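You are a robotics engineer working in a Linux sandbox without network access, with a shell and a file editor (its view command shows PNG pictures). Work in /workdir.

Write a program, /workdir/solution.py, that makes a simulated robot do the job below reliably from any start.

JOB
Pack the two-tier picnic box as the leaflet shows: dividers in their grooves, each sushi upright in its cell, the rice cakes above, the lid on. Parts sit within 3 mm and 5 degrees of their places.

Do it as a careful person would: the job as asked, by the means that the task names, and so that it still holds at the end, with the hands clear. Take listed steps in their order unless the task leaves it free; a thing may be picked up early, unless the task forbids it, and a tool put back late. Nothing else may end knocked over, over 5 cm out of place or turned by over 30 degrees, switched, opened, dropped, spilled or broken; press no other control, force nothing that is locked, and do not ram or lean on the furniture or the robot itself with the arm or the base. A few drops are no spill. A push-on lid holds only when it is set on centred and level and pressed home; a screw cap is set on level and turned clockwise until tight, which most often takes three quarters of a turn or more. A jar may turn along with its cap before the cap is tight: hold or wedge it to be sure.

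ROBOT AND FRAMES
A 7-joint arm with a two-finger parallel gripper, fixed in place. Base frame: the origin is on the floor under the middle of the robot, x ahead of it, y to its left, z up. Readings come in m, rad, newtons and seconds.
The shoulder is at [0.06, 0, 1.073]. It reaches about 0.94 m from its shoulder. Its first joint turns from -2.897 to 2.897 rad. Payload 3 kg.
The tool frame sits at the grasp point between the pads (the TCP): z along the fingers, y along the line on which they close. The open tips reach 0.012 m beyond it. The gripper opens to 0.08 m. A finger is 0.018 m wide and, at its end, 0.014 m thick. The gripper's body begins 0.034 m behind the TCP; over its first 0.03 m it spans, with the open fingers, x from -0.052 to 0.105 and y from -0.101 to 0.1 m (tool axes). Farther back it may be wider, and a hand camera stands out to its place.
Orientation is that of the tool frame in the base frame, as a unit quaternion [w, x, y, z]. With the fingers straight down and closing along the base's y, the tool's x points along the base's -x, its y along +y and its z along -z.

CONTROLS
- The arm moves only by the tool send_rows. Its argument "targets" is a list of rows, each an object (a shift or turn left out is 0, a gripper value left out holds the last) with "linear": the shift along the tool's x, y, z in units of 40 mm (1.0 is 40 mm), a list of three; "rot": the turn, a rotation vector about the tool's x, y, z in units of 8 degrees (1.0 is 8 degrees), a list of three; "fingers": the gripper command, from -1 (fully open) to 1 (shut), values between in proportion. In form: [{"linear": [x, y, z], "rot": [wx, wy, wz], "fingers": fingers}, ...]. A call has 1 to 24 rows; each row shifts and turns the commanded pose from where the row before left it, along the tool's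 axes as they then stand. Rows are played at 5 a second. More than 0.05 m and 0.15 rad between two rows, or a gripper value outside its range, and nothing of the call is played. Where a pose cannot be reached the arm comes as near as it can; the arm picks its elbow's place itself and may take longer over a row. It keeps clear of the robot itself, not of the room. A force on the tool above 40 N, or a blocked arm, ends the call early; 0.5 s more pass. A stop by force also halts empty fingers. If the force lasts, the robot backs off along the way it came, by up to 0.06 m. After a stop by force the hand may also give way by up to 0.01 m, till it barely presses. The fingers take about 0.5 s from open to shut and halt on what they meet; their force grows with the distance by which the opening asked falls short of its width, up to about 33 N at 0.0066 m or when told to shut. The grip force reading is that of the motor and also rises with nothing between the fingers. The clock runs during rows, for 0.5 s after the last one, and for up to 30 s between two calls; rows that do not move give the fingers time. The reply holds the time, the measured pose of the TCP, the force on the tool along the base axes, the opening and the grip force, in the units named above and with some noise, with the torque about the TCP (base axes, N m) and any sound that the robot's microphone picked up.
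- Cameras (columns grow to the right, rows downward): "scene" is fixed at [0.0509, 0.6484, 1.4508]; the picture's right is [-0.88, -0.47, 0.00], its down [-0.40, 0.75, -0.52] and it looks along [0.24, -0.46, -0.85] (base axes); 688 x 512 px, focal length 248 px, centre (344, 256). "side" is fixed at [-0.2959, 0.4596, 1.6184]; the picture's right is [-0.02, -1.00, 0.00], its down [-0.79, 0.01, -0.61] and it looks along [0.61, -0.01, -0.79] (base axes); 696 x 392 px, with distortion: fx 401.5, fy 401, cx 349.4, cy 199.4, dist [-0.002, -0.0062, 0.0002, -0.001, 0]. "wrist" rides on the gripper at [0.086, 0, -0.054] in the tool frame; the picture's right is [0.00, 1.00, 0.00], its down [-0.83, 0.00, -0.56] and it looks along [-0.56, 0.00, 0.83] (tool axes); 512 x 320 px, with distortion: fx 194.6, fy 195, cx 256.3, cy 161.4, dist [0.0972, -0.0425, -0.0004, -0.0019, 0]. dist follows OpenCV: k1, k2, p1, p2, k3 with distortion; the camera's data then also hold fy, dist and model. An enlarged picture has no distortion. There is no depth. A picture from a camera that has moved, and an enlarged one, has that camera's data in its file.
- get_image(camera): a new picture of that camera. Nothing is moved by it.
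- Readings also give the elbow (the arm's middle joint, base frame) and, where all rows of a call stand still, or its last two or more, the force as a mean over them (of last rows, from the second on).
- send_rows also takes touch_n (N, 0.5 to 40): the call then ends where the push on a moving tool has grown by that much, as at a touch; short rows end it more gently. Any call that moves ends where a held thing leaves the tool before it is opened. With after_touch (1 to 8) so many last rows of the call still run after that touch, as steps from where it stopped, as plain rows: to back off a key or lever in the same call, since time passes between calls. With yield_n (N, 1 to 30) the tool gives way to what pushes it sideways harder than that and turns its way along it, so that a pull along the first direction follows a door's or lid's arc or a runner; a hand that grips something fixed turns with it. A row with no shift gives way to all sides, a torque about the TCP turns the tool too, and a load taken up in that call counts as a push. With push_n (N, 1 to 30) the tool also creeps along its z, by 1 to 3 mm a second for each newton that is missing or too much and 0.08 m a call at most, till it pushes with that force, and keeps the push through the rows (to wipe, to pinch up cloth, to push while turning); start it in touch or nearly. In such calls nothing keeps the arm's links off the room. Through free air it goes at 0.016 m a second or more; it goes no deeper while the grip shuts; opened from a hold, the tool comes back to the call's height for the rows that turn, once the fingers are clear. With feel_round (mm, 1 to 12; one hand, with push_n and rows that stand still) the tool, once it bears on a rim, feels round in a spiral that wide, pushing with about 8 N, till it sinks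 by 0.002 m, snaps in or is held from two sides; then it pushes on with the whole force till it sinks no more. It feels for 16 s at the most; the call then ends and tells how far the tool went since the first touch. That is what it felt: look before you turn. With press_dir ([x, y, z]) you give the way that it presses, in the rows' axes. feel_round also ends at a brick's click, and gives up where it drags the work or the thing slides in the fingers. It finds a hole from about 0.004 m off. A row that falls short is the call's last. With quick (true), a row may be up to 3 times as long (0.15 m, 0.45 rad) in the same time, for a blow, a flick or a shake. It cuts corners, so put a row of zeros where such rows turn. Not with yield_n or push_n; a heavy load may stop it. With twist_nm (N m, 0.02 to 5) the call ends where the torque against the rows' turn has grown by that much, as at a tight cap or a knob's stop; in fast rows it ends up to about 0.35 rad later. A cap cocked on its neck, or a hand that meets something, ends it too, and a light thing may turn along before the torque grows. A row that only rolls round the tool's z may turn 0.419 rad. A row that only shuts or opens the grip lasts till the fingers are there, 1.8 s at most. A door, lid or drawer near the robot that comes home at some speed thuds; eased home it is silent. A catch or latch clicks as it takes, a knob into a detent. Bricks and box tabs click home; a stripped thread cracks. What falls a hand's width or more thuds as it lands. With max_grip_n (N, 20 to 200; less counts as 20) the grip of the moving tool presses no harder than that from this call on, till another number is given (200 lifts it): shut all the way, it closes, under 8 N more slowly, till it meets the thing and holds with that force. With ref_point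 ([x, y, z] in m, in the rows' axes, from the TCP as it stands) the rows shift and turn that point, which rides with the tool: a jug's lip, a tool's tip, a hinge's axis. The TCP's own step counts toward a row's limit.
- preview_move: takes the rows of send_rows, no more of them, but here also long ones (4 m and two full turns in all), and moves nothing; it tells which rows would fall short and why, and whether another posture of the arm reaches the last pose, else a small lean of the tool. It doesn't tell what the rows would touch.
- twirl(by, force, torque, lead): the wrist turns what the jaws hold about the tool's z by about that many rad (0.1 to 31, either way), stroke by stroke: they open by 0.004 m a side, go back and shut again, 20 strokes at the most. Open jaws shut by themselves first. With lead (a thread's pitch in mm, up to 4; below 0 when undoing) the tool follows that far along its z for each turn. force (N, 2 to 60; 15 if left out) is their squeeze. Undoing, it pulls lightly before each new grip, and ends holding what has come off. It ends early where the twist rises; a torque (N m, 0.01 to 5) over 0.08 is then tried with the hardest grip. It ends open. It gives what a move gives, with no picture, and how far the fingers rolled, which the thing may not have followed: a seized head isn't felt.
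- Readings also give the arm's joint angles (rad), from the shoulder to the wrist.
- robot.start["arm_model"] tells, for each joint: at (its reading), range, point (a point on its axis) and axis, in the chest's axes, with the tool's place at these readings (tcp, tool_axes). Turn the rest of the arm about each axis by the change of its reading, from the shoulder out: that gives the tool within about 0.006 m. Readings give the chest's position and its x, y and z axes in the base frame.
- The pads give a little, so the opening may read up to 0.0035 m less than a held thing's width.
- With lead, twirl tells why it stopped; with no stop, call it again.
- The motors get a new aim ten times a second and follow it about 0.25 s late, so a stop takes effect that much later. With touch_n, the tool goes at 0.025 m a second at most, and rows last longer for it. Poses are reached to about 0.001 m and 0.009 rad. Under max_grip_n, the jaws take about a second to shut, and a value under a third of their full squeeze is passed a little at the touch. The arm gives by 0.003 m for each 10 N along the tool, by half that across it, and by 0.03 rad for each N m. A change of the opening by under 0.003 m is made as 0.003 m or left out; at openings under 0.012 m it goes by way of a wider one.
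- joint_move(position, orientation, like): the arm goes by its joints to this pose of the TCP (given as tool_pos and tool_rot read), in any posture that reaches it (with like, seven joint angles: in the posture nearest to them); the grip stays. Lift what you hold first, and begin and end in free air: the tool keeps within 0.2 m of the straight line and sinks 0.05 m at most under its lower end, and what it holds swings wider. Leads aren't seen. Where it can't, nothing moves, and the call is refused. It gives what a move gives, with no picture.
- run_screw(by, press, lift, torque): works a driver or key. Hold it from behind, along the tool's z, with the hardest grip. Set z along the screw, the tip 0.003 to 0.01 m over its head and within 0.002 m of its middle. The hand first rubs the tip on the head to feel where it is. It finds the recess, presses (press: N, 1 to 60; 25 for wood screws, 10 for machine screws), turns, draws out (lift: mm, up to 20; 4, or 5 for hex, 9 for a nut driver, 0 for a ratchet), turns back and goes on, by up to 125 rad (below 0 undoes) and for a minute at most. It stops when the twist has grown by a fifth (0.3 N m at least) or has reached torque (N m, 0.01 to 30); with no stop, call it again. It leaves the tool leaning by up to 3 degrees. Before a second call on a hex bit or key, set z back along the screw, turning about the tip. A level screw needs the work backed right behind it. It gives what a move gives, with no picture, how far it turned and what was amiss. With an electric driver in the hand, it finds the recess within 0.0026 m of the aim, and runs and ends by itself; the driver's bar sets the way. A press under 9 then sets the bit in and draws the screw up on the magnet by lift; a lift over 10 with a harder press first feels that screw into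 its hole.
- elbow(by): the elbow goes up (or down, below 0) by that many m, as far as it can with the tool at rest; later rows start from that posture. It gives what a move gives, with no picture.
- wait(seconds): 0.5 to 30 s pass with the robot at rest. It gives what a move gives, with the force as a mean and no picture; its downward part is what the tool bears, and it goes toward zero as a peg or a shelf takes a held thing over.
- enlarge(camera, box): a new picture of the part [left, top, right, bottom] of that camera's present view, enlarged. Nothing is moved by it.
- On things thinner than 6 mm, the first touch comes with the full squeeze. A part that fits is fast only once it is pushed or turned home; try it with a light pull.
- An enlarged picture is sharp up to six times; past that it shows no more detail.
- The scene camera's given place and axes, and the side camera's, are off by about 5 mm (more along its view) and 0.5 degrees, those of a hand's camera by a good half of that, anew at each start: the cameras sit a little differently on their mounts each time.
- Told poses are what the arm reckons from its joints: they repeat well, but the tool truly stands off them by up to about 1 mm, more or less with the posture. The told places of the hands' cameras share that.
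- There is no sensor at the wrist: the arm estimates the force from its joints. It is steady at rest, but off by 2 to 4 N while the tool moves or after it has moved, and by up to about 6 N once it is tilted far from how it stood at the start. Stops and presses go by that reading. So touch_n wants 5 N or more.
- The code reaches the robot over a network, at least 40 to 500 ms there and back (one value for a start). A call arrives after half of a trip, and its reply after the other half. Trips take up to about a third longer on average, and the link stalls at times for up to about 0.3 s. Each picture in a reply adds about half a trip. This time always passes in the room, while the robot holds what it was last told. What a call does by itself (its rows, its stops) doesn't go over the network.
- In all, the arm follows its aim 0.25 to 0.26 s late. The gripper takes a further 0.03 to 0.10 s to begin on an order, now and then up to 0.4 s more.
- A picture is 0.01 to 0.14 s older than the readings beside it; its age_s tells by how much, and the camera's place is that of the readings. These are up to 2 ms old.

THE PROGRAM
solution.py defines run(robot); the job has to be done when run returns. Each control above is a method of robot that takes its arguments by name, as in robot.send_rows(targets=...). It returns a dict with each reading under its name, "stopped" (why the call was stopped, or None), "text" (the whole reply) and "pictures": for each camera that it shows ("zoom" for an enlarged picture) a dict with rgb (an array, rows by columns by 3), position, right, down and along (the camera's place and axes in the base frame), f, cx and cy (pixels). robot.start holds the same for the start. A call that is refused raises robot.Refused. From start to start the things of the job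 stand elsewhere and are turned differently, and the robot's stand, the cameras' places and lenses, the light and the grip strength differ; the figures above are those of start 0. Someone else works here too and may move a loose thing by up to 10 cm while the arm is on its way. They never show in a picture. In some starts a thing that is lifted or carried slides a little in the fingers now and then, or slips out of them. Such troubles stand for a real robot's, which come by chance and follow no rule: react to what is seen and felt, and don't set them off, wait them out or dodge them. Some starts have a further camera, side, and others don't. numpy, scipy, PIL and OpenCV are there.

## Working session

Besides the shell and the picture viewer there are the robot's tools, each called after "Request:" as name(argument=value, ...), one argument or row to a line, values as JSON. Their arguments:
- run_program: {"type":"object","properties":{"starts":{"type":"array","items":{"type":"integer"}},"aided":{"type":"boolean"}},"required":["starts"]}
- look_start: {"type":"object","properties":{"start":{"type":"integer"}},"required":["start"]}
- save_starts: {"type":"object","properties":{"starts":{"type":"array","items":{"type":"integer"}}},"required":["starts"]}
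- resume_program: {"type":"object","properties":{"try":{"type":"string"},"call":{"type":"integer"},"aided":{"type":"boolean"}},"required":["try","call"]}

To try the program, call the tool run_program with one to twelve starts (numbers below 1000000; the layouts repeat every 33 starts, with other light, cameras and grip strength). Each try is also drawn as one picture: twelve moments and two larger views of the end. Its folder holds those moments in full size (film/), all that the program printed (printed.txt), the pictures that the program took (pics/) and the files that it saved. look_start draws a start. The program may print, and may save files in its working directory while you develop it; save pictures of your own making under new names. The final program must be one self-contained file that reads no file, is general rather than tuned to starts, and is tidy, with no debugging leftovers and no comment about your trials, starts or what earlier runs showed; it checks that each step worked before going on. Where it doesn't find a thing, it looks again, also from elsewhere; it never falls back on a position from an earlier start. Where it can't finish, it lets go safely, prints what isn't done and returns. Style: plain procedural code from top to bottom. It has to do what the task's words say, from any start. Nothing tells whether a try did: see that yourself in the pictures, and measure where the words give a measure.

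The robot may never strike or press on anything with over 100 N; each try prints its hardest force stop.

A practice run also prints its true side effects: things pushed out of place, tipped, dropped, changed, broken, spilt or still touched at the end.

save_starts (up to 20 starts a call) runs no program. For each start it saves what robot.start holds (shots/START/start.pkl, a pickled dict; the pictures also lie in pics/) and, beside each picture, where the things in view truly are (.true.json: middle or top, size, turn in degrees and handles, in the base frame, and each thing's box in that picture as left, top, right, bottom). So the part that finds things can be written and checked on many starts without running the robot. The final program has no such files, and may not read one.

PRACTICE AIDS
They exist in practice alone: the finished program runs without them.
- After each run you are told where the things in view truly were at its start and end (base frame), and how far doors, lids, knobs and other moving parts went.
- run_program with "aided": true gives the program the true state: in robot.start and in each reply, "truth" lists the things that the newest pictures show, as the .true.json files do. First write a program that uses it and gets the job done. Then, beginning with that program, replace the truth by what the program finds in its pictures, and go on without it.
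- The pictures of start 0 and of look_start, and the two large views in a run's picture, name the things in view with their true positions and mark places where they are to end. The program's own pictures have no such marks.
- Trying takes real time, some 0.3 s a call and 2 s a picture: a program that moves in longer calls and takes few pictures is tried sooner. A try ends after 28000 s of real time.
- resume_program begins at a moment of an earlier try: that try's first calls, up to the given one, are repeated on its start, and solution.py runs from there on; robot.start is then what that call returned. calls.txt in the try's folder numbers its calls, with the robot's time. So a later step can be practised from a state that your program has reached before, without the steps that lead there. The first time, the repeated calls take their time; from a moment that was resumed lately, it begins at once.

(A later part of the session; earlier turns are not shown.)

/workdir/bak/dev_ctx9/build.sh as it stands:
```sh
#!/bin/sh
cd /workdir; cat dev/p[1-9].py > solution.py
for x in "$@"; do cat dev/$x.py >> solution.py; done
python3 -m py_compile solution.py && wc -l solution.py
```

```bash
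cd /workdir; wc -l dev/p*.py; cat dev/build.sh; cat dev/p7.py
```

```text
   210 dev/p1.py
   271 dev/p2.py
   183 dev/p3.py
   145 dev/p4.py
   242 dev/p5.py
   304 dev/p6.py
   188 dev/p6b.py
   752 dev/p7.py
  2295 total
#!/bin/sh
cd /workdir; cat dev/p[1-9]*.py > solution.py
for x in "$@"; do cat dev/$x.py >> solution.py; done
python3 -m py_compile solution.py && wc -l solution.py


# ---------------------------------------------------------------- planning grips

@dataclass
class Grip:
    cost: float
    tool: np.ndarray        # the tool's pose in the thing's frame
    wide: float             # the openings for coming near, for holding and for letting go
    hold: float
    release: float


@dataclass
class Target:
    host: object            # a tier, or None for the table
    place: np.ndarray       # in the host's frame
    level: float = 0.0      # how far above the place the finger tips have to stay


# Each shape of food: the height at which it is held, and the three openings, in mm.
FOOD_GRIPS = {'dome': (14, 48, 31.6, 37), 'roll': (20, 48, 31.6, 37), 'cake': (10, 58, 41.2, 48)}

# A divider is held this far (mm) from one end, which then lies right under the camera.
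CAMERA_ASIDE = 86
LEANS = np.array([hand(0, lean * DEG) for lean in range(-54, 39, 2)])


def grip_at(cost, point, contact, rotation, openings):
    """A grip that has a point of the thing at a contact point of the tool (both in mm)."""
    return Grip(cost, pose((point - rotation @ contact) * MM, rotation), *np.array(openings) * MM)


def list_grips(kind):
    grips, leans = [], np.array([0, -6, 6, -12, 12, -18, 18, -24, 24]) * DEG
    if kind in FOOD:
        waist, *openings = FOOD_GRIPS[FOOD[kind][2]]
        steep = np.array([side * angle for angle in range(32, 170, 8) for side in (1, -1)]) * DEG
        for lean, aside, depth in product(np.r_[leans, steep], (0, 4, -4), (8, 5)):
            cost = 0.1 * abs(aside) + 0.1 * (8 - depth) + 0.3 * abs(lean)
            grips.append(grip_at(cost, [0, 0, waist], [aside, 0, depth], hand(0, lean), openings))
    elif kind in DIVIDER_LENGTH:
        for lean in leans:
            point = [CAMERA_ASIDE - DIVIDER_LENGTH[kind] / 2 / MM, 0, 24]
            grips.append(grip_at(abs(lean), point, [0, 0, 0], hand(0, lean), (14, 0, 12)))
    elif kind == 'lid':
        for lean in leans:
            grips.append(grip_at(abs(lean), [0, 0, 19], [0, 0, 5], hand(0, lean), (34, 0, 26)))
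            grips.append(grip_at(abs(lean) + 1, [0, 0, 19], [0, 0, 5], hand(np.pi / 2, lean), (76, 0, 72)))
    else:
        for (x, y, cost), way, lean, roll in product(((0, -80.5, 0), (-92.5, 0, 0.3)), (1, -1), leans, (0, 4, 8)):
            along = np.array([-y, x, 0]) / np.hypot(x, y)
            rotation = turn(along * roll * DEG) @ hand(bearing(way * along), lean)
            grips.append(grip_at(cost + 2 * abs(lean) + 0.2 * roll, [x, y, 44], [0, 0, 2], rotation, (22, 0, 16)))
    roomy = [grip for grip in grips
             if box_distance(hand_boxes(grip.wide)[4:], apply(inverse(grip.tool), SURFACES[kind])) > 4 * MM]
    return sorted(roomy, key=lambda grip: grip.cost)


GRIPS = {kind: list_grips(kind) for kind in SURFACES}


def odd_food_grips(thing):
    """Shallow and slanting grips, for a piece of food that lies where there is little room."""
    back = inverse(thing.place)
    body, middle = apply(thing.place, BODIES[FOOD[thing.kind][2]]) - centre(thing), centre(thing)
    for heading, lean, roll in product(range(0, 360, 10), (0, 15, -15, 30, 45), (0, 10, -10)):
        rotation = hand(heading * DEG, lean * DEG) @ turn([roll * DEG, 0, 0])
        local = body @ rotation
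        for aside, depth in product({0, 6 * np.sign(lean)}, (8, 11, 14, 17, 20)):
            points = local + np.array([aside, 0, depth]) * MM
            points = points[(np.abs(points[:, 0]) < 8.5 * MM) & (points[:, 2] < 10.5 * MM)]
            if len(points) < 4 or np.ptp(points[:, 1]) < np.ptp(local[:, 1]) - 2.2 * MM:
                continue
            left, right = (points[side * points[:, 1] > (side * points[:, 1]).max() - 0.8 * MM] for side in (1, -1))
            width, skew = np.ptp(points[:, 1]), angle_between(left.mean(0) - right.mean(0), np.array([0, 1, 0]))
            if skew < 17 * DEG:
                offset = np.array([aside * MM, (left[:, 1].max() + right[:, 1].min()) / -2, depth * MM])
                cost = 2 + 0.3 * (np.ptp(local[:, 1]) - width) / MM + 0.12 * depth + 6 * skew
                yield Grip(cost, back @ pose(middle - rotation @ offset, rotation),
                           width + 6 * MM, width - 1.4 * MM, width + 4 * MM)


def odd_divider_grips():
    """Grips on a fallen divider: by its faces from above or below, which rights it, or by its edges."""
    for along, lean in product((0, 15, -15, 30, -30, 45, -45, 60, -60), np.array([0, 10, -10, 20, -20]) * DEG):
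        cost = abs(along) / 30 + 2 * abs(lean)
        for roll, depth in product((0, 12, -12, 24, -24), (12, 8)):
            for height, over, extra in ((23.6 - depth, 0, 0), (depth, 180, 6)):
                rotation = turn([(over + roll) * DEG, 0, 0]) @ hand(0, lean)
                yield grip_at(cost + extra + abs(roll) / 20 + 4 / depth, [along, 0, height], [0, 0, 12], rotation, (20, 0, 12))
        for side in (1, -1) if abs(lean) < 15 * DEG else ():
            rotation = turn([side * np.pi / 2, 0, 0]) @ hand(0, lean)
            yield grip_at(cost + 3, [along, 0, 11.8], [9 * np.sign(lean), 0, 14.5], rotation, (32, 0, 27))


def likenesses(kind):
    """The turns about the upright that leave a thing as it is."""
    return np.array([pose([0, 0, 0], spin(angle * DEG)) for angle in range(0, 360, 4 if kind in FOOD else 180)])


def target_place(target):
    return target.place if target.host is None else target.host.place @ target.place


def set_poses(kind, target, grip):
    """Tool poses that set a thing on its target, and their costs; food may be let go a little above it."""
    place = target_place(target)
    tools = pose(place[:3, 3], np.eye(3)) @ likenesses(kind) @ pose([0, 0, 0], place[:3, :3]) @ grip
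    if kind not in FOOD:
        return tools, np.zeros(len(tools))
    least = max(0.5 * MM, place[2, 3] + target.level - lowest(tools[0], hand_boxes(0.04)[:1]))
    drops = np.repeat(least + np.array([0, 2, 5, 9]) * MM, len(tools))
    tools = np.tile(tools, (4, 1, 1))
    tools[:, 2, 3] += drops
    return tools, 0.25 * drops / MM


def hindrances(thing, target):
    """The points that the hand has to keep clear of at a target."""
    passed = things('long', 'short') if target.level else []
    return around(obstacles(thing, *passed), target_place(target)[:3, 3])


def surroundings(thing):
    """The points that the hand has to keep clear of at a thing, with the board that raised food may lie on."""
    points, middle = around(obstacles(thing), centre(thing)), centre(thing)
    if thing.kind in FOOD and apply(thing.place, SURFACES[thing.kind])[:, 2].min() > now.table + 2 * MM:
        return np.vstack([points, sheet_points([45 * MM] * 2, now.table + 9 * MM, 5 * MM) + middle * [1, 1, 0]])
    return points


def plan(thing, target):
    """The best way to take a thing so that it can be set on its target, as (cost, its pose, grip)."""
    here, there = surroundings(thing), hindrances(thing, target)
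    places, best = thing.place @ likenesses(thing.kind), (np.inf, None, None)
    for grip in GRIPS[thing.kind]:
        tools, costs = set_poses(thing.kind, target, grip.tool)
        easiest = grip.cost + np.min(strain(tools) + costs)
        if easiest >= best[0]:
            continue
        cost, index = best_tool(places @ grip.tool, 0, grip.wide, here, 5 * MM, MM, best[0] - easiest)
        if index is not None:
            total = best_tool(tools, costs + cost + grip.cost, grip.release, there, 3.5 * MM, 0.8 * MM, best[0])[0]
            best = min(best, (total, places[index], grip), key=lambda option: option[0])
    return best


# ---------------------------------------------------------------- taking and setting down

def backed(tool, distance):
    return nudged(tool, [0, 0, -distance, 0, 0, 0])


def rise(height):
    follow([within_reach(tool) for tool in line(now.tool, raised(now.tool, height), 0.015)])


def drop_held():
    """Note that the held thing has left the fingers."""
    thing, now.held = now.held, None
    relocate(thing, pose([*(now.tool @ inverse(now.grip))[:2, 3], now.table], thing.place[:3, :3]))
    thing.astray = True
    raise Trouble(f'the {thing.kind} piece is not in the fingers')


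def check_grip():
    """See whether the held thing is still there, and how it sits in the fingers."""
    thing, edges, spread = now.held, model(now.held.kind), FREE / 4
    if now.opening < MM:
        drop_held()
    picture = take(apply(carried(), hull(thing.kind, 10 * MM)))
    if thing.kind in FOOD:
        spread = [3 * MM, 0.3 * MM, 3 * MM, 0, 8 * DEG, 0]
        if abs(now.grip[2, 1]) < 0.05:
            edges = squashed_model(thing.kind, now.opening + 0.5 * MM)
    elif thing.kind in DIVIDER_LENGTH:
        spread = [0, 0.3 * MM, 0, 0, 0, 0.5 * DEG]
    place, share = fit([picture], edges, carried(), spread, np.r_[10 * MM, FINE])
    if thing.kind in FOOD:
        if share < 0.35 and overlap([picture], thing.kind, carried(), True) < 0.5:
            drop_held()
        change = inverse(carried()) @ place
        if share < 0.6 or length(apply(change, FOOD_MIDDLE) - FOOD_MIDDLE) < 4.5 * MM and tilt(change) < 14 * DEG:
            return
    if share > 0.35:
        now.grip = inverse(place) @ now.tool


def match_end(tier):
    """Measure the held divider's near end against the tier's wall beneath it."""
    side = np.sign(apply(now.grip, now.mount[:3, 3])[0])
    end, half = np.array([side * DIVIDER_LENGTH[now.held.kind] / 2, 0, DIVIDER_HEIGHT - 2 * MM]), side * np.array([0, MM, 0])
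    picture = take(apply(carried(), end + slab([18 * MM] * 2, -35 * MM, 0)))
    place = fit([picture], lambda eye: [edge(end - half, end + half, 'yellowness', 0.1 * MM)], carried(),
                [5 * MM, 0, 0, 0, 0, 0], FINE)[0]
    now.grip = inverse(place) @ now.tool
    cover(picture, apply(place, hull(now.held.kind, MM)), picture.open_view, 0)
    relocate(tier, fit([picture], tier_edges, tier.place, [2 * MM, 2 * MM, 0, 0, 0, 0], FINE[1:])[0])


def square_up():
    """Stand the held divider on its rack again, which levels it in the fingers."""
    tool = now.held.home @ now.grip
    travel(raised(tool, 0.05))
    follow(line(now.tool, raised(tool, -2 * MM), 0.004), touch_n=10)
    rise(0.05)


def close_softly(grip):
    """Shut the fingers just enough to bear a piece of food."""
    for tighter in np.array([0, 0.5, 1, 1.5, 2.2, 3]) * MM:
        set_opening(grip.hold - tighter)
        squeezes = [now.robot.wait(seconds=0.5)['gripper_force'] for _ in range(3)]
        keep(now.robot.wait(seconds=0.5))
        if np.mean([*squeezes, now.squeeze]) > 0.3:
            return
        set_opening(grip.release)
    follow(line(now.tool, backed(now.tool, 0.04), 0.015))
    raise Trouble('the fingers find nothing to hold')


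def reach_in(thing, tool):
    """Bring the open fingers down round a thing."""
    touch = 8 + 10 * angle_between(tool[:3, 2], -UP)
    if not follow(line(now.tool, backed(tool, 0.025), 0.02)) and not follow(line(now.tool, tool, 0.005), touch_n=touch):
        settle(tool)
    if miss(tool)[0] > 2 * MM:
        follow(line(now.tool, backed(tool, 0.04), 0.015))
        raise Trouble(f'the fingers meet something beside the {thing.kind} piece')


def hold(thing, grip):
    """Shut the fingers on a thing and lift it."""
    if thing.kind in FOOD:
        close_softly(grip)
    else:
        set_opening(grip.hold)
    thing.host, now.held, now.grip, now.release = None, thing, inverse(thing.place) @ now.tool, grip.release
    if thing.kind in FOOD and abs(now.grip[2, 1]) < 0.05:
        now.grip[:3, 3] -= now.grip[:3, 1] * (now.grip[:3, 1] @ now.grip[:3, 3])
    if thing.kind in DIVIDER_LENGTH and thing.astray:
        axis = np.round(now.grip[:3, 1])
        now.grip[:3, :3] = turn(shortest_turn(now.grip[:3, 1], axis)) @ now.grip[:3, :3]
        contact = apply(grip.tool, [0, 0, 12 * MM])
        now.grip[:3, 3] = contact - now.grip[:3, 2] * 12 * MM
    rise(0.035)
    check_grip()


def pick(thing, place, grip, pictures):
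    """Take a thing, after a last look from just above it."""
    travel(backed(place @ grip.tool, 0.04), grip.wide)
    if not thing.astray:
        last, edges = look(thing), model(thing.kind)
        if fit([last], edges, place, np.zeros(6), FINE[1:2])[1] < 0.4:
            raise Trouble(f'the {thing.kind} piece is not where it was')
        place = fit([*pictures, last], edges, place, [5 * MM] * 3 + [0] * 3 if thing.kind in FOOD else FLAT / 4, FINE[1:])[0]
        thing.home = place
    relocate(thing, place)
    reach_in(thing, place @ grip.tool)
    hold(thing, grip)


def set_pose(target):
    """The best tool pose for setting the held thing on its target."""
    tools, costs = set_poses(now.held.kind, target, now.grip)
    index = best_tool(tools, costs, now.release, hindrances(now.held, target), 3.5 * MM, 0.3 * MM, spare=0)[1]
    if index is None:
        raise Trouble(f'the {now.held.kind} piece cannot be set down as it is held')
    return tools[index]


def let_go():
    relocate(now.held, carried())
    now.held = None
    if set_opening(now.release):
        set_opening(now.release)
    follow([within_reach(tool) for tool in line(now.tool, backed(now.tool, 0.012), 0.006)])
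    rise(0.05)


def hover(target):
    """Bring the held thing just over its target, and make sure of both."""
    def over():
        tool = set_pose(target)
        bottom = apply(tool @ inverse(now.grip), SURFACES[now.held.kind])[:, 2].min()
        rim = now.table + 0.035 if target.host is None else target.host.place[2, 3] + TIER_HEIGHT
        return raised(tool, rim + (14 * MM if now.held.kind in FOOD else 20 * MM) - bottom)

    if now.held.kind in FOOD or target.host is None:
        travel(over())
    if target.host is not None and not (now.held.kind in FOOD and unmoved(target.host)):
        track(target.host, over())
        travel(over())
    check_grip()
    if now.held.kind in DIVIDER_LENGTH and target.host is not None:
        match_end(target.host)


def set_down(target):
    """Carry the held thing to its target and let it go there."""
    thing, kind = now.held, now.held.kind
    for aside in np.array([0, 0, 1, -1, 2, -2]) * MM:
        hover(target)
        tool = nudged(set_pose(target), [0, aside * (kind not in FOOD), 0, 0, 0, 0])
        above = within_reach(raised(tool, now.tool[2, 3] - tool[2, 3] - 5 * MM))
        if kind in FOOD:
            stopped = follow(line(now.tool, above, 0.01) + line(above, tool, 0.005), touch_n=8) or settle(tool, 0.3 * MM)
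            seated = miss(tool)[0] < 2 * MM
        else:
            settle(above)
            stopped = (follow(line(now.tool, raised(tool, 6 * MM), 0.003), touch_n=10)
                       or follow(line(now.tool, raised(tool, -8 * MM), 0.0015), touch_n=10))
< truncated lines 329-438 >
...ER_HEIGHT, HANDLE_TOP - LID_TOP + DIVIDER_THICKNESS / 2],
                turn([np.pi / 2, 0, 0]))
    tools = np.array([half @ rest @ twin @ now.grip for half, twin in product(lid_halves(lid), likenesses(thing.kind))])
    index = best_tool(tools, 0, FULL_OPENING, around(obstacles(lid), centre(lid)), 0.02, 2 * MM)[1]
    if index is None:
        raise Trouble('the handle of the lid is out of reach')
    travel(raised(tools[index], 0.03))
    check_grip()
    follow(line(now.tool, raised(tools[index], -9 * MM), 0.002), touch_n=6)
    follow([raised(now.tool, 0.8 * MM)])
    let_go()


def push_upright(thing, lid):
    """Push the foot of a leaning divider up to the lid's handle, and take it by its upper edge."""
    half = max(lid_halves(lid), key=lambda half: apply(inverse(half), centre(thing))[1])
    along = apply(inverse(half), centre(thing))[0]
    rotations = [hand(heading, lean * DEG) for heading, lean in product((0, np.pi), (0, 6, -6, 12, -12))]
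    tools = np.array([half @ pose([along, -21 * MM, 1.3 * MM - lowest(pose([0, 0, 0], rotation), hand_boxes(0)[:1])], rotation)
                      for rotation in rotations])
    points = around(obstacles(lid, thing), centre(lid))
    index = best_tool(tools, 0, 0.06, np.vstack([points, points - 28 * MM * half[:3, 1]]), 0.02, 2 * MM)[1]
    if index is None:
        raise Trouble('the handle of the lid is out of reach')

    def at(aside, height):
        return pose(tools[index][:3, 3] + (aside * half[:3, 1] + height * UP) * MM, tools[index][:3, :3])

    travel(at(26, 35), 0.06)
    follow(line(now.tool, at(26, -4), 0.003), touch_n=6)
    level = (now.tool - at(26, 0))[2, 3] / MM + 1.3
    for aside, height, step in ((26, 0, 2), (0, 0, 3), (4, 0, 2), (4, 18.5, 6), (28.5, 18.5, 8)):
        follow(line(now.tool, at(aside, level + height), step * MM))
    thing.place = facing(half @ pose([along, 7.5 * MM, 0], np.eye(3)), thing.place[:3, 1])
    hold(thing, Grip(0, inverse(thing.place) @ now.tool, 0.06, 0, 12 * MM))


def right_divider(thing):
    """Take the next step toward standing a fallen divider on its rack."""
    lid = things('lid')[0]
    local = apply(inverse(lid.place), centre(thing))
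    if tilt(thing.place) < 50 * DEG and np.all(np.abs(local - [0, 0, 21 * MM]) < np.array([25, 22, 7]) * MM):
        examine(lid)
        push_upright(thing, lid)
        return put_away()
    roll = np.arctan2(thing.place[2, 1], thing.place[2, 2])
    if abs(abs(roll) - np.pi / 2) < 15 * DEG:
        thing.place = turned_about_middle(thing.kind, thing.place, [np.sign(roll) * np.pi / 2 - roll, 0, 0])
    place, grip = easiest_grip(thing, odd_divider_grips(), thing.place[None])
    if grip is None:
        return nudge(thing, 25 * MM)
    by_edges = abs(grip.tool[2, 1]) > 0.9
    if by_edges:
        examine(lid)
    tool = place @ grip.tool
    travel(backed(tool, 0.04), grip.wide)
    if by_edges:
        follow(line(now.tool, backed(tool, 0.012), 0.01))
        settle(backed(tool, 0.012))
        if follow(line(now.tool, backed(tool, -7 * MM), 0.002), touch_n=6):
            follow([raised(now.tool, 1.2 * MM)])
    else:
        reach_in(thing, tool)
    hold(thing, grip)
    if by_edges:
        tip_over_handle(lid)
    elif grip.tool[2, 2] < 0:
        put_away()
    else:
        lay_flat(lid)


def lay_flat(lid):
    """Set the held divider down aslant on the lid, so that it falls flat."""
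    slant = pose([0, 45 * MM, 2 * MM], turn([-14 * DEG, 0, 0])) @ pose([0, 0, DIVIDER_HEIGHT], turn([np.pi, 0, 0]))
    tools = np.array([half @ slant @ twin @ now.grip for half, twin in product(lid_halves(lid), likenesses(now.held.kind))])
    index = best_tool(tools, 0, 0.04, around(obstacles(), centre(lid)), 0.01, 2 * MM)[1]
    if index is None:
        raise Trouble('the lid is out of reach')
    travel(raised(tools[index], 0.03))
    follow(line(now.tool, tools[index], 0.004), touch_n=8)
    now.release = 0.03
    let_go()


# ---------------------------------------------------------------- the job

DIVIDER_TOP = 25.2 * MM
PATIENCE = 40

# The leaflet's steps: what goes in which tier, where (mm; x to the right, y to the back) and how turned.
STEPS = [
    ('long', 'lower', 0, 26, 8, 0), ('long', 'lower', 0, -26, 8, 0),
    ('short', 'lower', -30, 0, 8, 90), ('short', 'lower', 30, 0, 8, 90),
    ('tuna', 'lower', -60, -52, 8, 0), ('tuna', 'lower', 60, 52, 8, 0),
    ('salmon', 'lower', -60, 52, 8, 0), ('salmon', 'lower', 60, -52, 8, 0),
    ('plum', 'lower', 0, 0, 8, 0),
    ('cucumber', 'lower', -60, 0, 8, 0), ('cucumber', 'lower', 60, 0, 8, 0),
    ('egg', 'lower', 0, 52, 8, 0), ('egg', 'lower', 0, -52, 8, 0),
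    ('upper', 'lower', 0, 0, 47, 0),
    ('plain', 'upper', 0, 0, 8, 90),
    ('pink', 'upper', -45, 37, 8, 0), ('pink', 'upper', -45, -37, 8, 0),
    ('green', 'upper', 45, 37, 8, 0), ('green', 'upper', 45, -37, 8, 0),
    ('lid', 'upper', 0, 0, 47, 0),
]


def step_target(step):
    kind, tier, x, y, z, angle = step
    level = DIVIDER_TOP if kind in FOOD and tier == 'lower' else 0.0
    return Target(things(tier)[0], pose(np.array([x, y, z]) * MM, spin(angle * DEG)), level)


def open_steps():
    return [step for step in STEPS if step not in now.packed or not now.packed[step].checked]


def choose(kind):
    """The loose thing of this kind that is nearest to the robot."""
    if not loose(kind) and kind in DIVIDER_LENGTH:
        find_dividers()
    look_round(lambda: loose(kind))
    if not loose(kind):
        if kind not in DIVIDER_LENGTH:
            now.things.append(Thing(kind, pose(now.outline.mean(0), np.eye(3)), astray=True))
        raise Trouble(f'no {kind} piece is to be seen')
    return min(loose(kind), key=lambda thing: length(centre(thing) - now.shoulder))


def grooves_in_reach(place, but=()):
    """Whether the dividers that are left could be set into the lower tier if it stood so."""
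    tier, known = things('lower')[0], now.things
    old, now.things = tier.place, [thing for thing in known if thing not in but]
    relocate(tier, place)
    reached = all(plan(loose(step[0])[0], step_target(step))[0] < 3.5 for step in STEPS[:4]
                  if step not in now.packed and loose(step[0]))
    now.things = known
    relocate(tier, old)
    return reached


def bring_near():
    """Shift the lower tier a little if its grooves are out of reach, clearing food out of the way."""
    tier = things('lower')[0]
    if grooves_in_reach(tier.place):
        return
    toward, box, options = unit((now.shoulder - centre(tier)) * [1, 1, 0]), extent('lower')[None], []
    fixed = around(obstacles(*stack(tier), *things(*FOOD)), centre(tier), 0.25, 0.25)
    for shift, way, angle in product(np.arange(0, 100, 7.5) * MM, range(-60, 61, 20), range(-25, 26, 5)):
        place = pose(tier.place[:3, 3] + shift * spin(way * DEG) @ toward, spin(angle * DEG) @ tier.place[:3, :3])
        food = [thing for thing in loose(*FOOD) if box_distance(box, apply(inverse(place), [centre(thing)])) < 28 * MM]
        cost = abs(shift - 0.03) / 0.045 + abs(way) / 200 + abs(angle) / 60 + len(food) + 5 * (shift > 0.046)
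        options.append((cost, place, food))
    for _, place, food in sorted(options, key=lambda option: option[0]):
        if (box_distance(box, apply(inverse(place), fixed)) > 9 * MM
                and all(grooves_in_reach(pose(place[:3, 3] - spare * toward, place[:3, :3]), food) for spare in (6 * MM, 0))
                and colour_share('wood', apply(place, ring_points(TIER_HALF + 5 * MM, 8 * MM, 4 * MM))) < 0.03):
            break
    else:
        raise Trouble('the lower tier cannot be brought within reach')
    for thing in food:
        restage(thing, examine(thing))
        if thing.astray:
            raise Trouble(f'the {thing.kind} piece is in the way')
    pictures = examine(tier)
    target = Target(None, pose([*place[:2, 3], tier.place[2, 3]], place[:3, :3]))
    _, start, grip = plan(tier, target)
    if grip is None:
        raise Trouble('the lower tier cannot be taken')
    pick(tier, start, grip, pictures)
    set_down(target)
    examine(tier)


def inspect(thing, target):
    """Measure a thing that has been set in its place. Returns whether it shows as it should."""
    host, pictures = target.host, []
    headings = across(thing, (-30, 0, 30)) if thing.kind in DIVIDER_LENGTH else None
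    for _ in range(1 if thing.kind in FOOD else 2):
        travel(viewpoint(centre(thing), 0.17 if thing.kind in FOOD else 0.25, 15 * DEG,
                         headings, pictures, [thing]), FULL_OPENING)
        pictures.append(look(host))
    if thing.kind not in (*TIERS, 'lid') and not refit(host, pictures):
        return False
    start, edges, spread = thing.place, model(thing.kind), [3 * MM] * 3 + [2 * DEG] * 3
    if thing.kind in FOOD:
        pictures, start = [look(thing, 14 * MM)], pose(start[:3, 3], np.eye(3))
        edges, spread = packed_model(thing.kind), [10 * MM, 10 * MM, 0, 0, 0, 0]
    thing.place, share = fit(pictures, edges, start, spread, np.r_[10 * MM, FINE])
    return share > 0.5


def adjust(thing, target):
    """Check a thing in its place, and slide or press it home if it is a little off."""
    for attempt in range(5 if thing.kind in FOOD else 3):
        if not inspect(thing, target):
            break
        goal, box = target_place(target), corners(*extent(thing.kind))
        shift = (goal - thing.place)[:3, 3] * [1, 1, 0]
        proud = np.max((apply(thing.place, box) - apply(goal, box))[:, 2])
        top = extent(thing.kind)[1] * UP
        if thing.kind in FOOD:
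            thing.checked = length(shift) < (1.7 * MM if attempt < 3 else 2.6 * MM)
        else:
            thing.checked = length(shift) < 2.2 * MM and proud < 2 * MM
        if thing.checked:
            thing.place = thing.place if thing.kind in FOOD else goal
            return
        if thing.kind in TIERS:
            axis = np.argmax(np.abs(shift @ thing.place[:3, :2]))
            top[axis] = TIER_RED_HALF[axis] * np.sign((now.shoulder - centre(thing)) @ thing.place[:3, axis])
        gain, depth = (1.2, 3.6 + 0.2 * attempt) if thing.kind in FOOD else (thing.kind in BOX, 3)
        drag(thing, apply(thing.place, top), gain * shift, depth * MM)
        thing.place = goal
    now.packed = {step: other for step, other in now.packed.items() if other is not thing}
    thing.host, thing.astray = None, True
    raise Trouble(f'the {thing.kind} piece does not sit right')


def landed(thing):
    """Count a fallen thing as packed if it has come to lie in or, for food, near its place."""
    due, box = open_steps()[0], corners(*extent(thing.kind))
    for step in STEPS:
        if step[:2] == (thing.kind, due[1]) and step not in now.packed:
            target = step_target(step)
            if thing.kind in FOOD:
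                offset = length(centre(thing) - apply(target_place(target), FOOD_MIDDLE))
                near, thing.checked = offset < 14 * MM and tilt(thing.place) < 15 * DEG, False
            else:
                place = facing(thing.place, target_place(target)[:3, 1])
                near = thing.checked = np.abs(apply(place, box) - apply(target_place(target), box)).max() < 2 * MM
            if near:
                place = pose([*thing.place[:2, 3], target_place(target)[2, 3]], np.eye(3))
                relocate(thing, place if thing.kind in FOOD else target_place(target))
                thing.host, thing.astray, now.packed[step] = target.host, False, thing
                return True
    return False


def recover(thing):
    """Find a thing that has gone astray, and take the next step toward having it stand as usual."""
    last, pictures = centre(thing), seek(thing)
    placed, close = landed(thing), min(length((point - centre(things('lower')[0]))[:2]) for point in (last, centre(thing))) < 0.17
    if close and (thing.kind in FOOD or not placed):
        for (kind, tier, *_), other in now.packed.items():
            other.checked &= kind not in FOOD or tier == 'lower' and things('upper')[0].host is not None
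    if placed:
        return
    if thing.kind in DIVIDER_LENGTH:
        right_divider(thing)
    elif thing.kind in FOOD and (over_box(centre(thing)) or tilt(thing.place) > 35 * DEG):
        restage(thing, pictures)
    elif thing.kind in FOOD:
        thing.astray = False
    elif thing.host is not None or tilt(thing.place) < 2 * DEG and thing.place[2, 3] < now.table + 12 * MM:
        level = pose(thing.place[:3, 3], spin(bearing(thing.place[:3, 0])))
        relocate(thing, fit(pictures, model(thing.kind), level, LEVEL, FINE)[0])
        thing.astray = False
    else:
        _, place, grip = plan(thing, Target(None, thing.home))
        if grip is None:
            raise Trouble(f'the {thing.kind} piece cannot be taken')
        pick(thing, place, grip, pictures)
        put_away()


def pack(step):
    """Do one step of the leaflet, or check it anew."""
    target = step_target(step)
    if step not in now.packed:
        if step[0] in ('long', 'short'):
            bring_near()
        thing = choose(step[0])
        pictures = examine(thing)
        cost, place, grip = plan(thing, target)
        if thing.kind in FOOD and (tilt(thing.place) > 35 * DEG or cost > (np.inf if thing.home is not None else 11) or grip is None):
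            return restage(thing, pictures)
        if grip is None:
            raise Trouble(f'the {thing.kind} piece cannot be taken')
        pick(thing, place, grip, pictures)
        set_down(target)
        now.packed[step] = thing
    adjust(now.packed[step], target)


def advance():
    """Do what is due: free the hand, see to what has gone astray, or go on with the leaflet."""
    strays = [thing for thing in now.things if thing.astray]
    if now.outline is None:
        survey()
    elif now.held is not None:
        put_away()
    elif strays:
        recover(max(strays, key=lambda thing: centre(thing)[2]))
    else:
        pack(open_steps()[0])


def give_up():
    """Lower what is still held till it touches down, and let go."""
    if now.held is not None:
        follow(line(now.tool, raised(now.tool, now.table - now.tool[2, 3]), 0.005), touch_n=8)
        let_go()


def work():
    """Advance, whatever goes wrong on the way, for as long as headway is made."""
    tries = most = 0
    while open_steps():
        try:
            advance()
        except (Trouble, now.robot.Refused) as trouble:
            print(f'Trying again: {trouble}.')
            tries += 1
        done = len(STEPS) - len(open_steps())
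        tries, most = (0, done) if done > most else (tries + 1, most)
        if tries > PATIENCE:
            raise Stuck('no headway is made')


def run(robot):
    now.packed, now.outline, now.held = {}, None, None
    try:
        begin(robot)
        work()
    except Stuck as reason:
        print(f'Stopped: {reason}. Not done: {", ".join(step[0] for step in open_steps())}.')
        give_up()
    rise(0.08)
```

```bash
cd /workdir; sed -n 326,442p dev/p7.py
```

```text
            square_up()
    raise Trouble(f'the {kind} piece does not go into its place')


def stances(grip):
    """The ways that a held piece of food can be turned by leaning the hand, the most upright first."""
    return sorted(LEANS @ grip[:3, :3].T, key=lambda rotation: -rotation[2, 2])


def put_away():
    """Set what is held back on the table; food goes on a free spot, as nearly upright as can be."""
    thing = now.held
    if thing.kind not in FOOD:
        set_down(Target(None, thing.home))
        return find_dividers() if thing.kind in DIVIDER_LENGTH else None
    spot = free_spot(carried()[:3, 3])
    for rotation in stances(now.grip):
        target = Target(None, pose(spot - (SURFACES[thing.kind] @ rotation[2]).min() * UP, rotation))
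        tools, costs = set_poses(thing.kind, target, now.grip)
        if best_tool(tools, costs, now.release, hindrances(thing, target), 3.5 * MM, 2 * MM)[1] is not None:
            return set_down(target)
    raise Trouble(f'the {thing.kind} piece cannot be set down as it is held')


def easiest_grip(thing, grips, places):
    """The easiest of these grips on a thing in one of these poses, as (its pose, grip)."""
    points, best = surroundings(thing), (np.inf, None, None)
    for grip in sorted(grips, key=lambda grip: grip.cost):
        if grip.cost < best[0]:
            extra = grip.cost + (tilt(stances(grip.tool)[0]) / (6 * DEG) if len(places) > 1 else 0)
            cost, index = best_tool(places @ grip.tool, extra, grip.wide, points, 4 * MM, 0.8 * MM, best[0])
            if index is not None:
                best = cost, places[index], grip
    return best[1:]


def drag(thing, top, shift, depth):
    """Press the shut fingers lightly on a point on top of a thing, and slide it over what it lies on."""
    tools = np.array([pose(top - depth * UP - hand(heading, lean) @ [9 * MM * np.sign(lean), 0, 12 * MM], hand(heading, lean))
                      for heading, lean in product(np.arange(0, 360, 10) * DEG, np.arange(-30, 31, 6) * DEG)])
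    beneath = things(*DIVIDER_LENGTH) if thing.host is not None and thing.kind not in TIERS else []
    points = around(obstacles(thing, *beneath), top)
    index = best_tool(tools, 0, 0, np.vstack([points, points - shift]), 8 * MM, MM)[1]
    if index is None:
        raise Trouble(f'the fingers do not get at the {thing.kind} piece')
    tool = tools[index]
    travel(within_reach(raised(tool, 0.025)), 0)
    follow(line(now.tool, raised(tool, depth + 6 * MM), 0.01))
    settle(raised(tool, depth + 6 * MM))
    if thing.kind in DIVIDER_LENGTH and thing.astray:
        follow(line(now.tool, raised(tool, -8 * MM), 0.003), touch_n=5)
        tool = raised(now.tool, -1.2 * MM)
    moved = pose(tool[:3, 3] + shift, tool[:3, :3])
    follow(line(now.tool, tool, 0.002) + [tool] + line(tool, moved, max(MM, length(shift) / 8)) + [moved],
           touch_n=12 if thing.kind in FOOD else 25)
    rise(0.025)


def nudge(thing, distance):
    """Slide a thing that cannot be taken to where there is more room round it."""
    body = apply(thing.place, SURFACES[thing.kind])
    middle = centre(thing)
    points = around(obstacles(thing), middle, 0.13, 0.13)
    points = points[points[:, 2] > body[:, 2].min() + 5 * MM][::2, :2]

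    def crowding(shift):
        gaps = np.linalg.norm(points[:, None] - (body[::7] + shift)[:, :2], axis=2).min(1, initial=1)
        return np.sum(np.exp(-gaps / (10 * MM))) + 20 * length(middle + shift - now.shoulder)

    shift = min(distance * circle(1.0, 0.0, count=12)[0], key=crowding)
    thing.astray = True
    if thing.kind in FOOD:
        drag(thing, np.r_[middle[:2], body[:, 2].max()], shift, 3.6 * MM)
    else:
        drag(thing, middle + 3 * MM * UP + 0.3 * shift, shift, 0)


def restage(thing, pictures):
    """Move a piece of food to where it is easier to take, and stand it up."""
    place, grip = easiest_grip(thing, GRIPS[thing.kind], thing.place @ likenesses(thing.kind))
    if grip is None:
        place, grip = easiest_grip(thing, odd_food_grips(thing), thing.place[None])
    if grip is None:
        return nudge(thing, 8 * MM if over_box(centre(thing)) else 20 * MM)
    pick(thing, place, grip, pictures)
    put_away()


# ---------------------------------------------------------------- standing a fallen divider up

def lid_halves(lid):
    """The lid's frame at the top of its plate, for the two sides of its handle."""
    return raised(lid.place, LID_TOP) @ likenesses('lid')


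def tip_over_handle(lid):
    """Rest the flat divider on the corner of the lid's handle and let go: it tips, and leans on the handle."""
    thing = now.held
    rest = pose([0, HANDLE_HALF[1] - 9.5 * MM + DIVIDER_HEIGHT, HANDLE_TOP - LID_TOP + DIVIDER_THICKNESS / 2],
                turn([np.pi / 2, 0, 0]))
    tools = np.array([half @ rest @ twin @ now.grip for half, twin in product(lid_halves(lid), likenesses(thing.kind))])
    index = best_tool(tools, 0, FULL_OPENING, around(obstacles(lid), centre(lid)), 0.02, 2 * MM)[1]
    if index is None:
        raise Trouble('the handle of the lid is out of reach')
    travel(raised(tools[index], 0.03))
    check_grip()
    follow(line(now.tool, raised(tools[index], -9 * MM), 0.002), touch_n=6)
    follow([raised(now.tool, 0.8 * MM)])
    let_go()


def push_upright(thing, lid):
    """Push the foot of a leaning divider up to the lid's handle, and take it by its upper edge."""
    half = max(lid_halves(lid), key=lambda half: apply(inverse(half), centre(thing))[1])
    along = apply(inverse(half), centre(thing))[0]
    rotations = [hand(heading, lean * DEG) for heading, lean in product((0, np.pi), (0, 6, -6, 12, -12))]
    tools = np.array([half @ pose([along, -21 * MM, 1.3 * MM - lowest(pose([0, 0, 0], rotation), hand_boxes(0)[:1])], rotation)
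```

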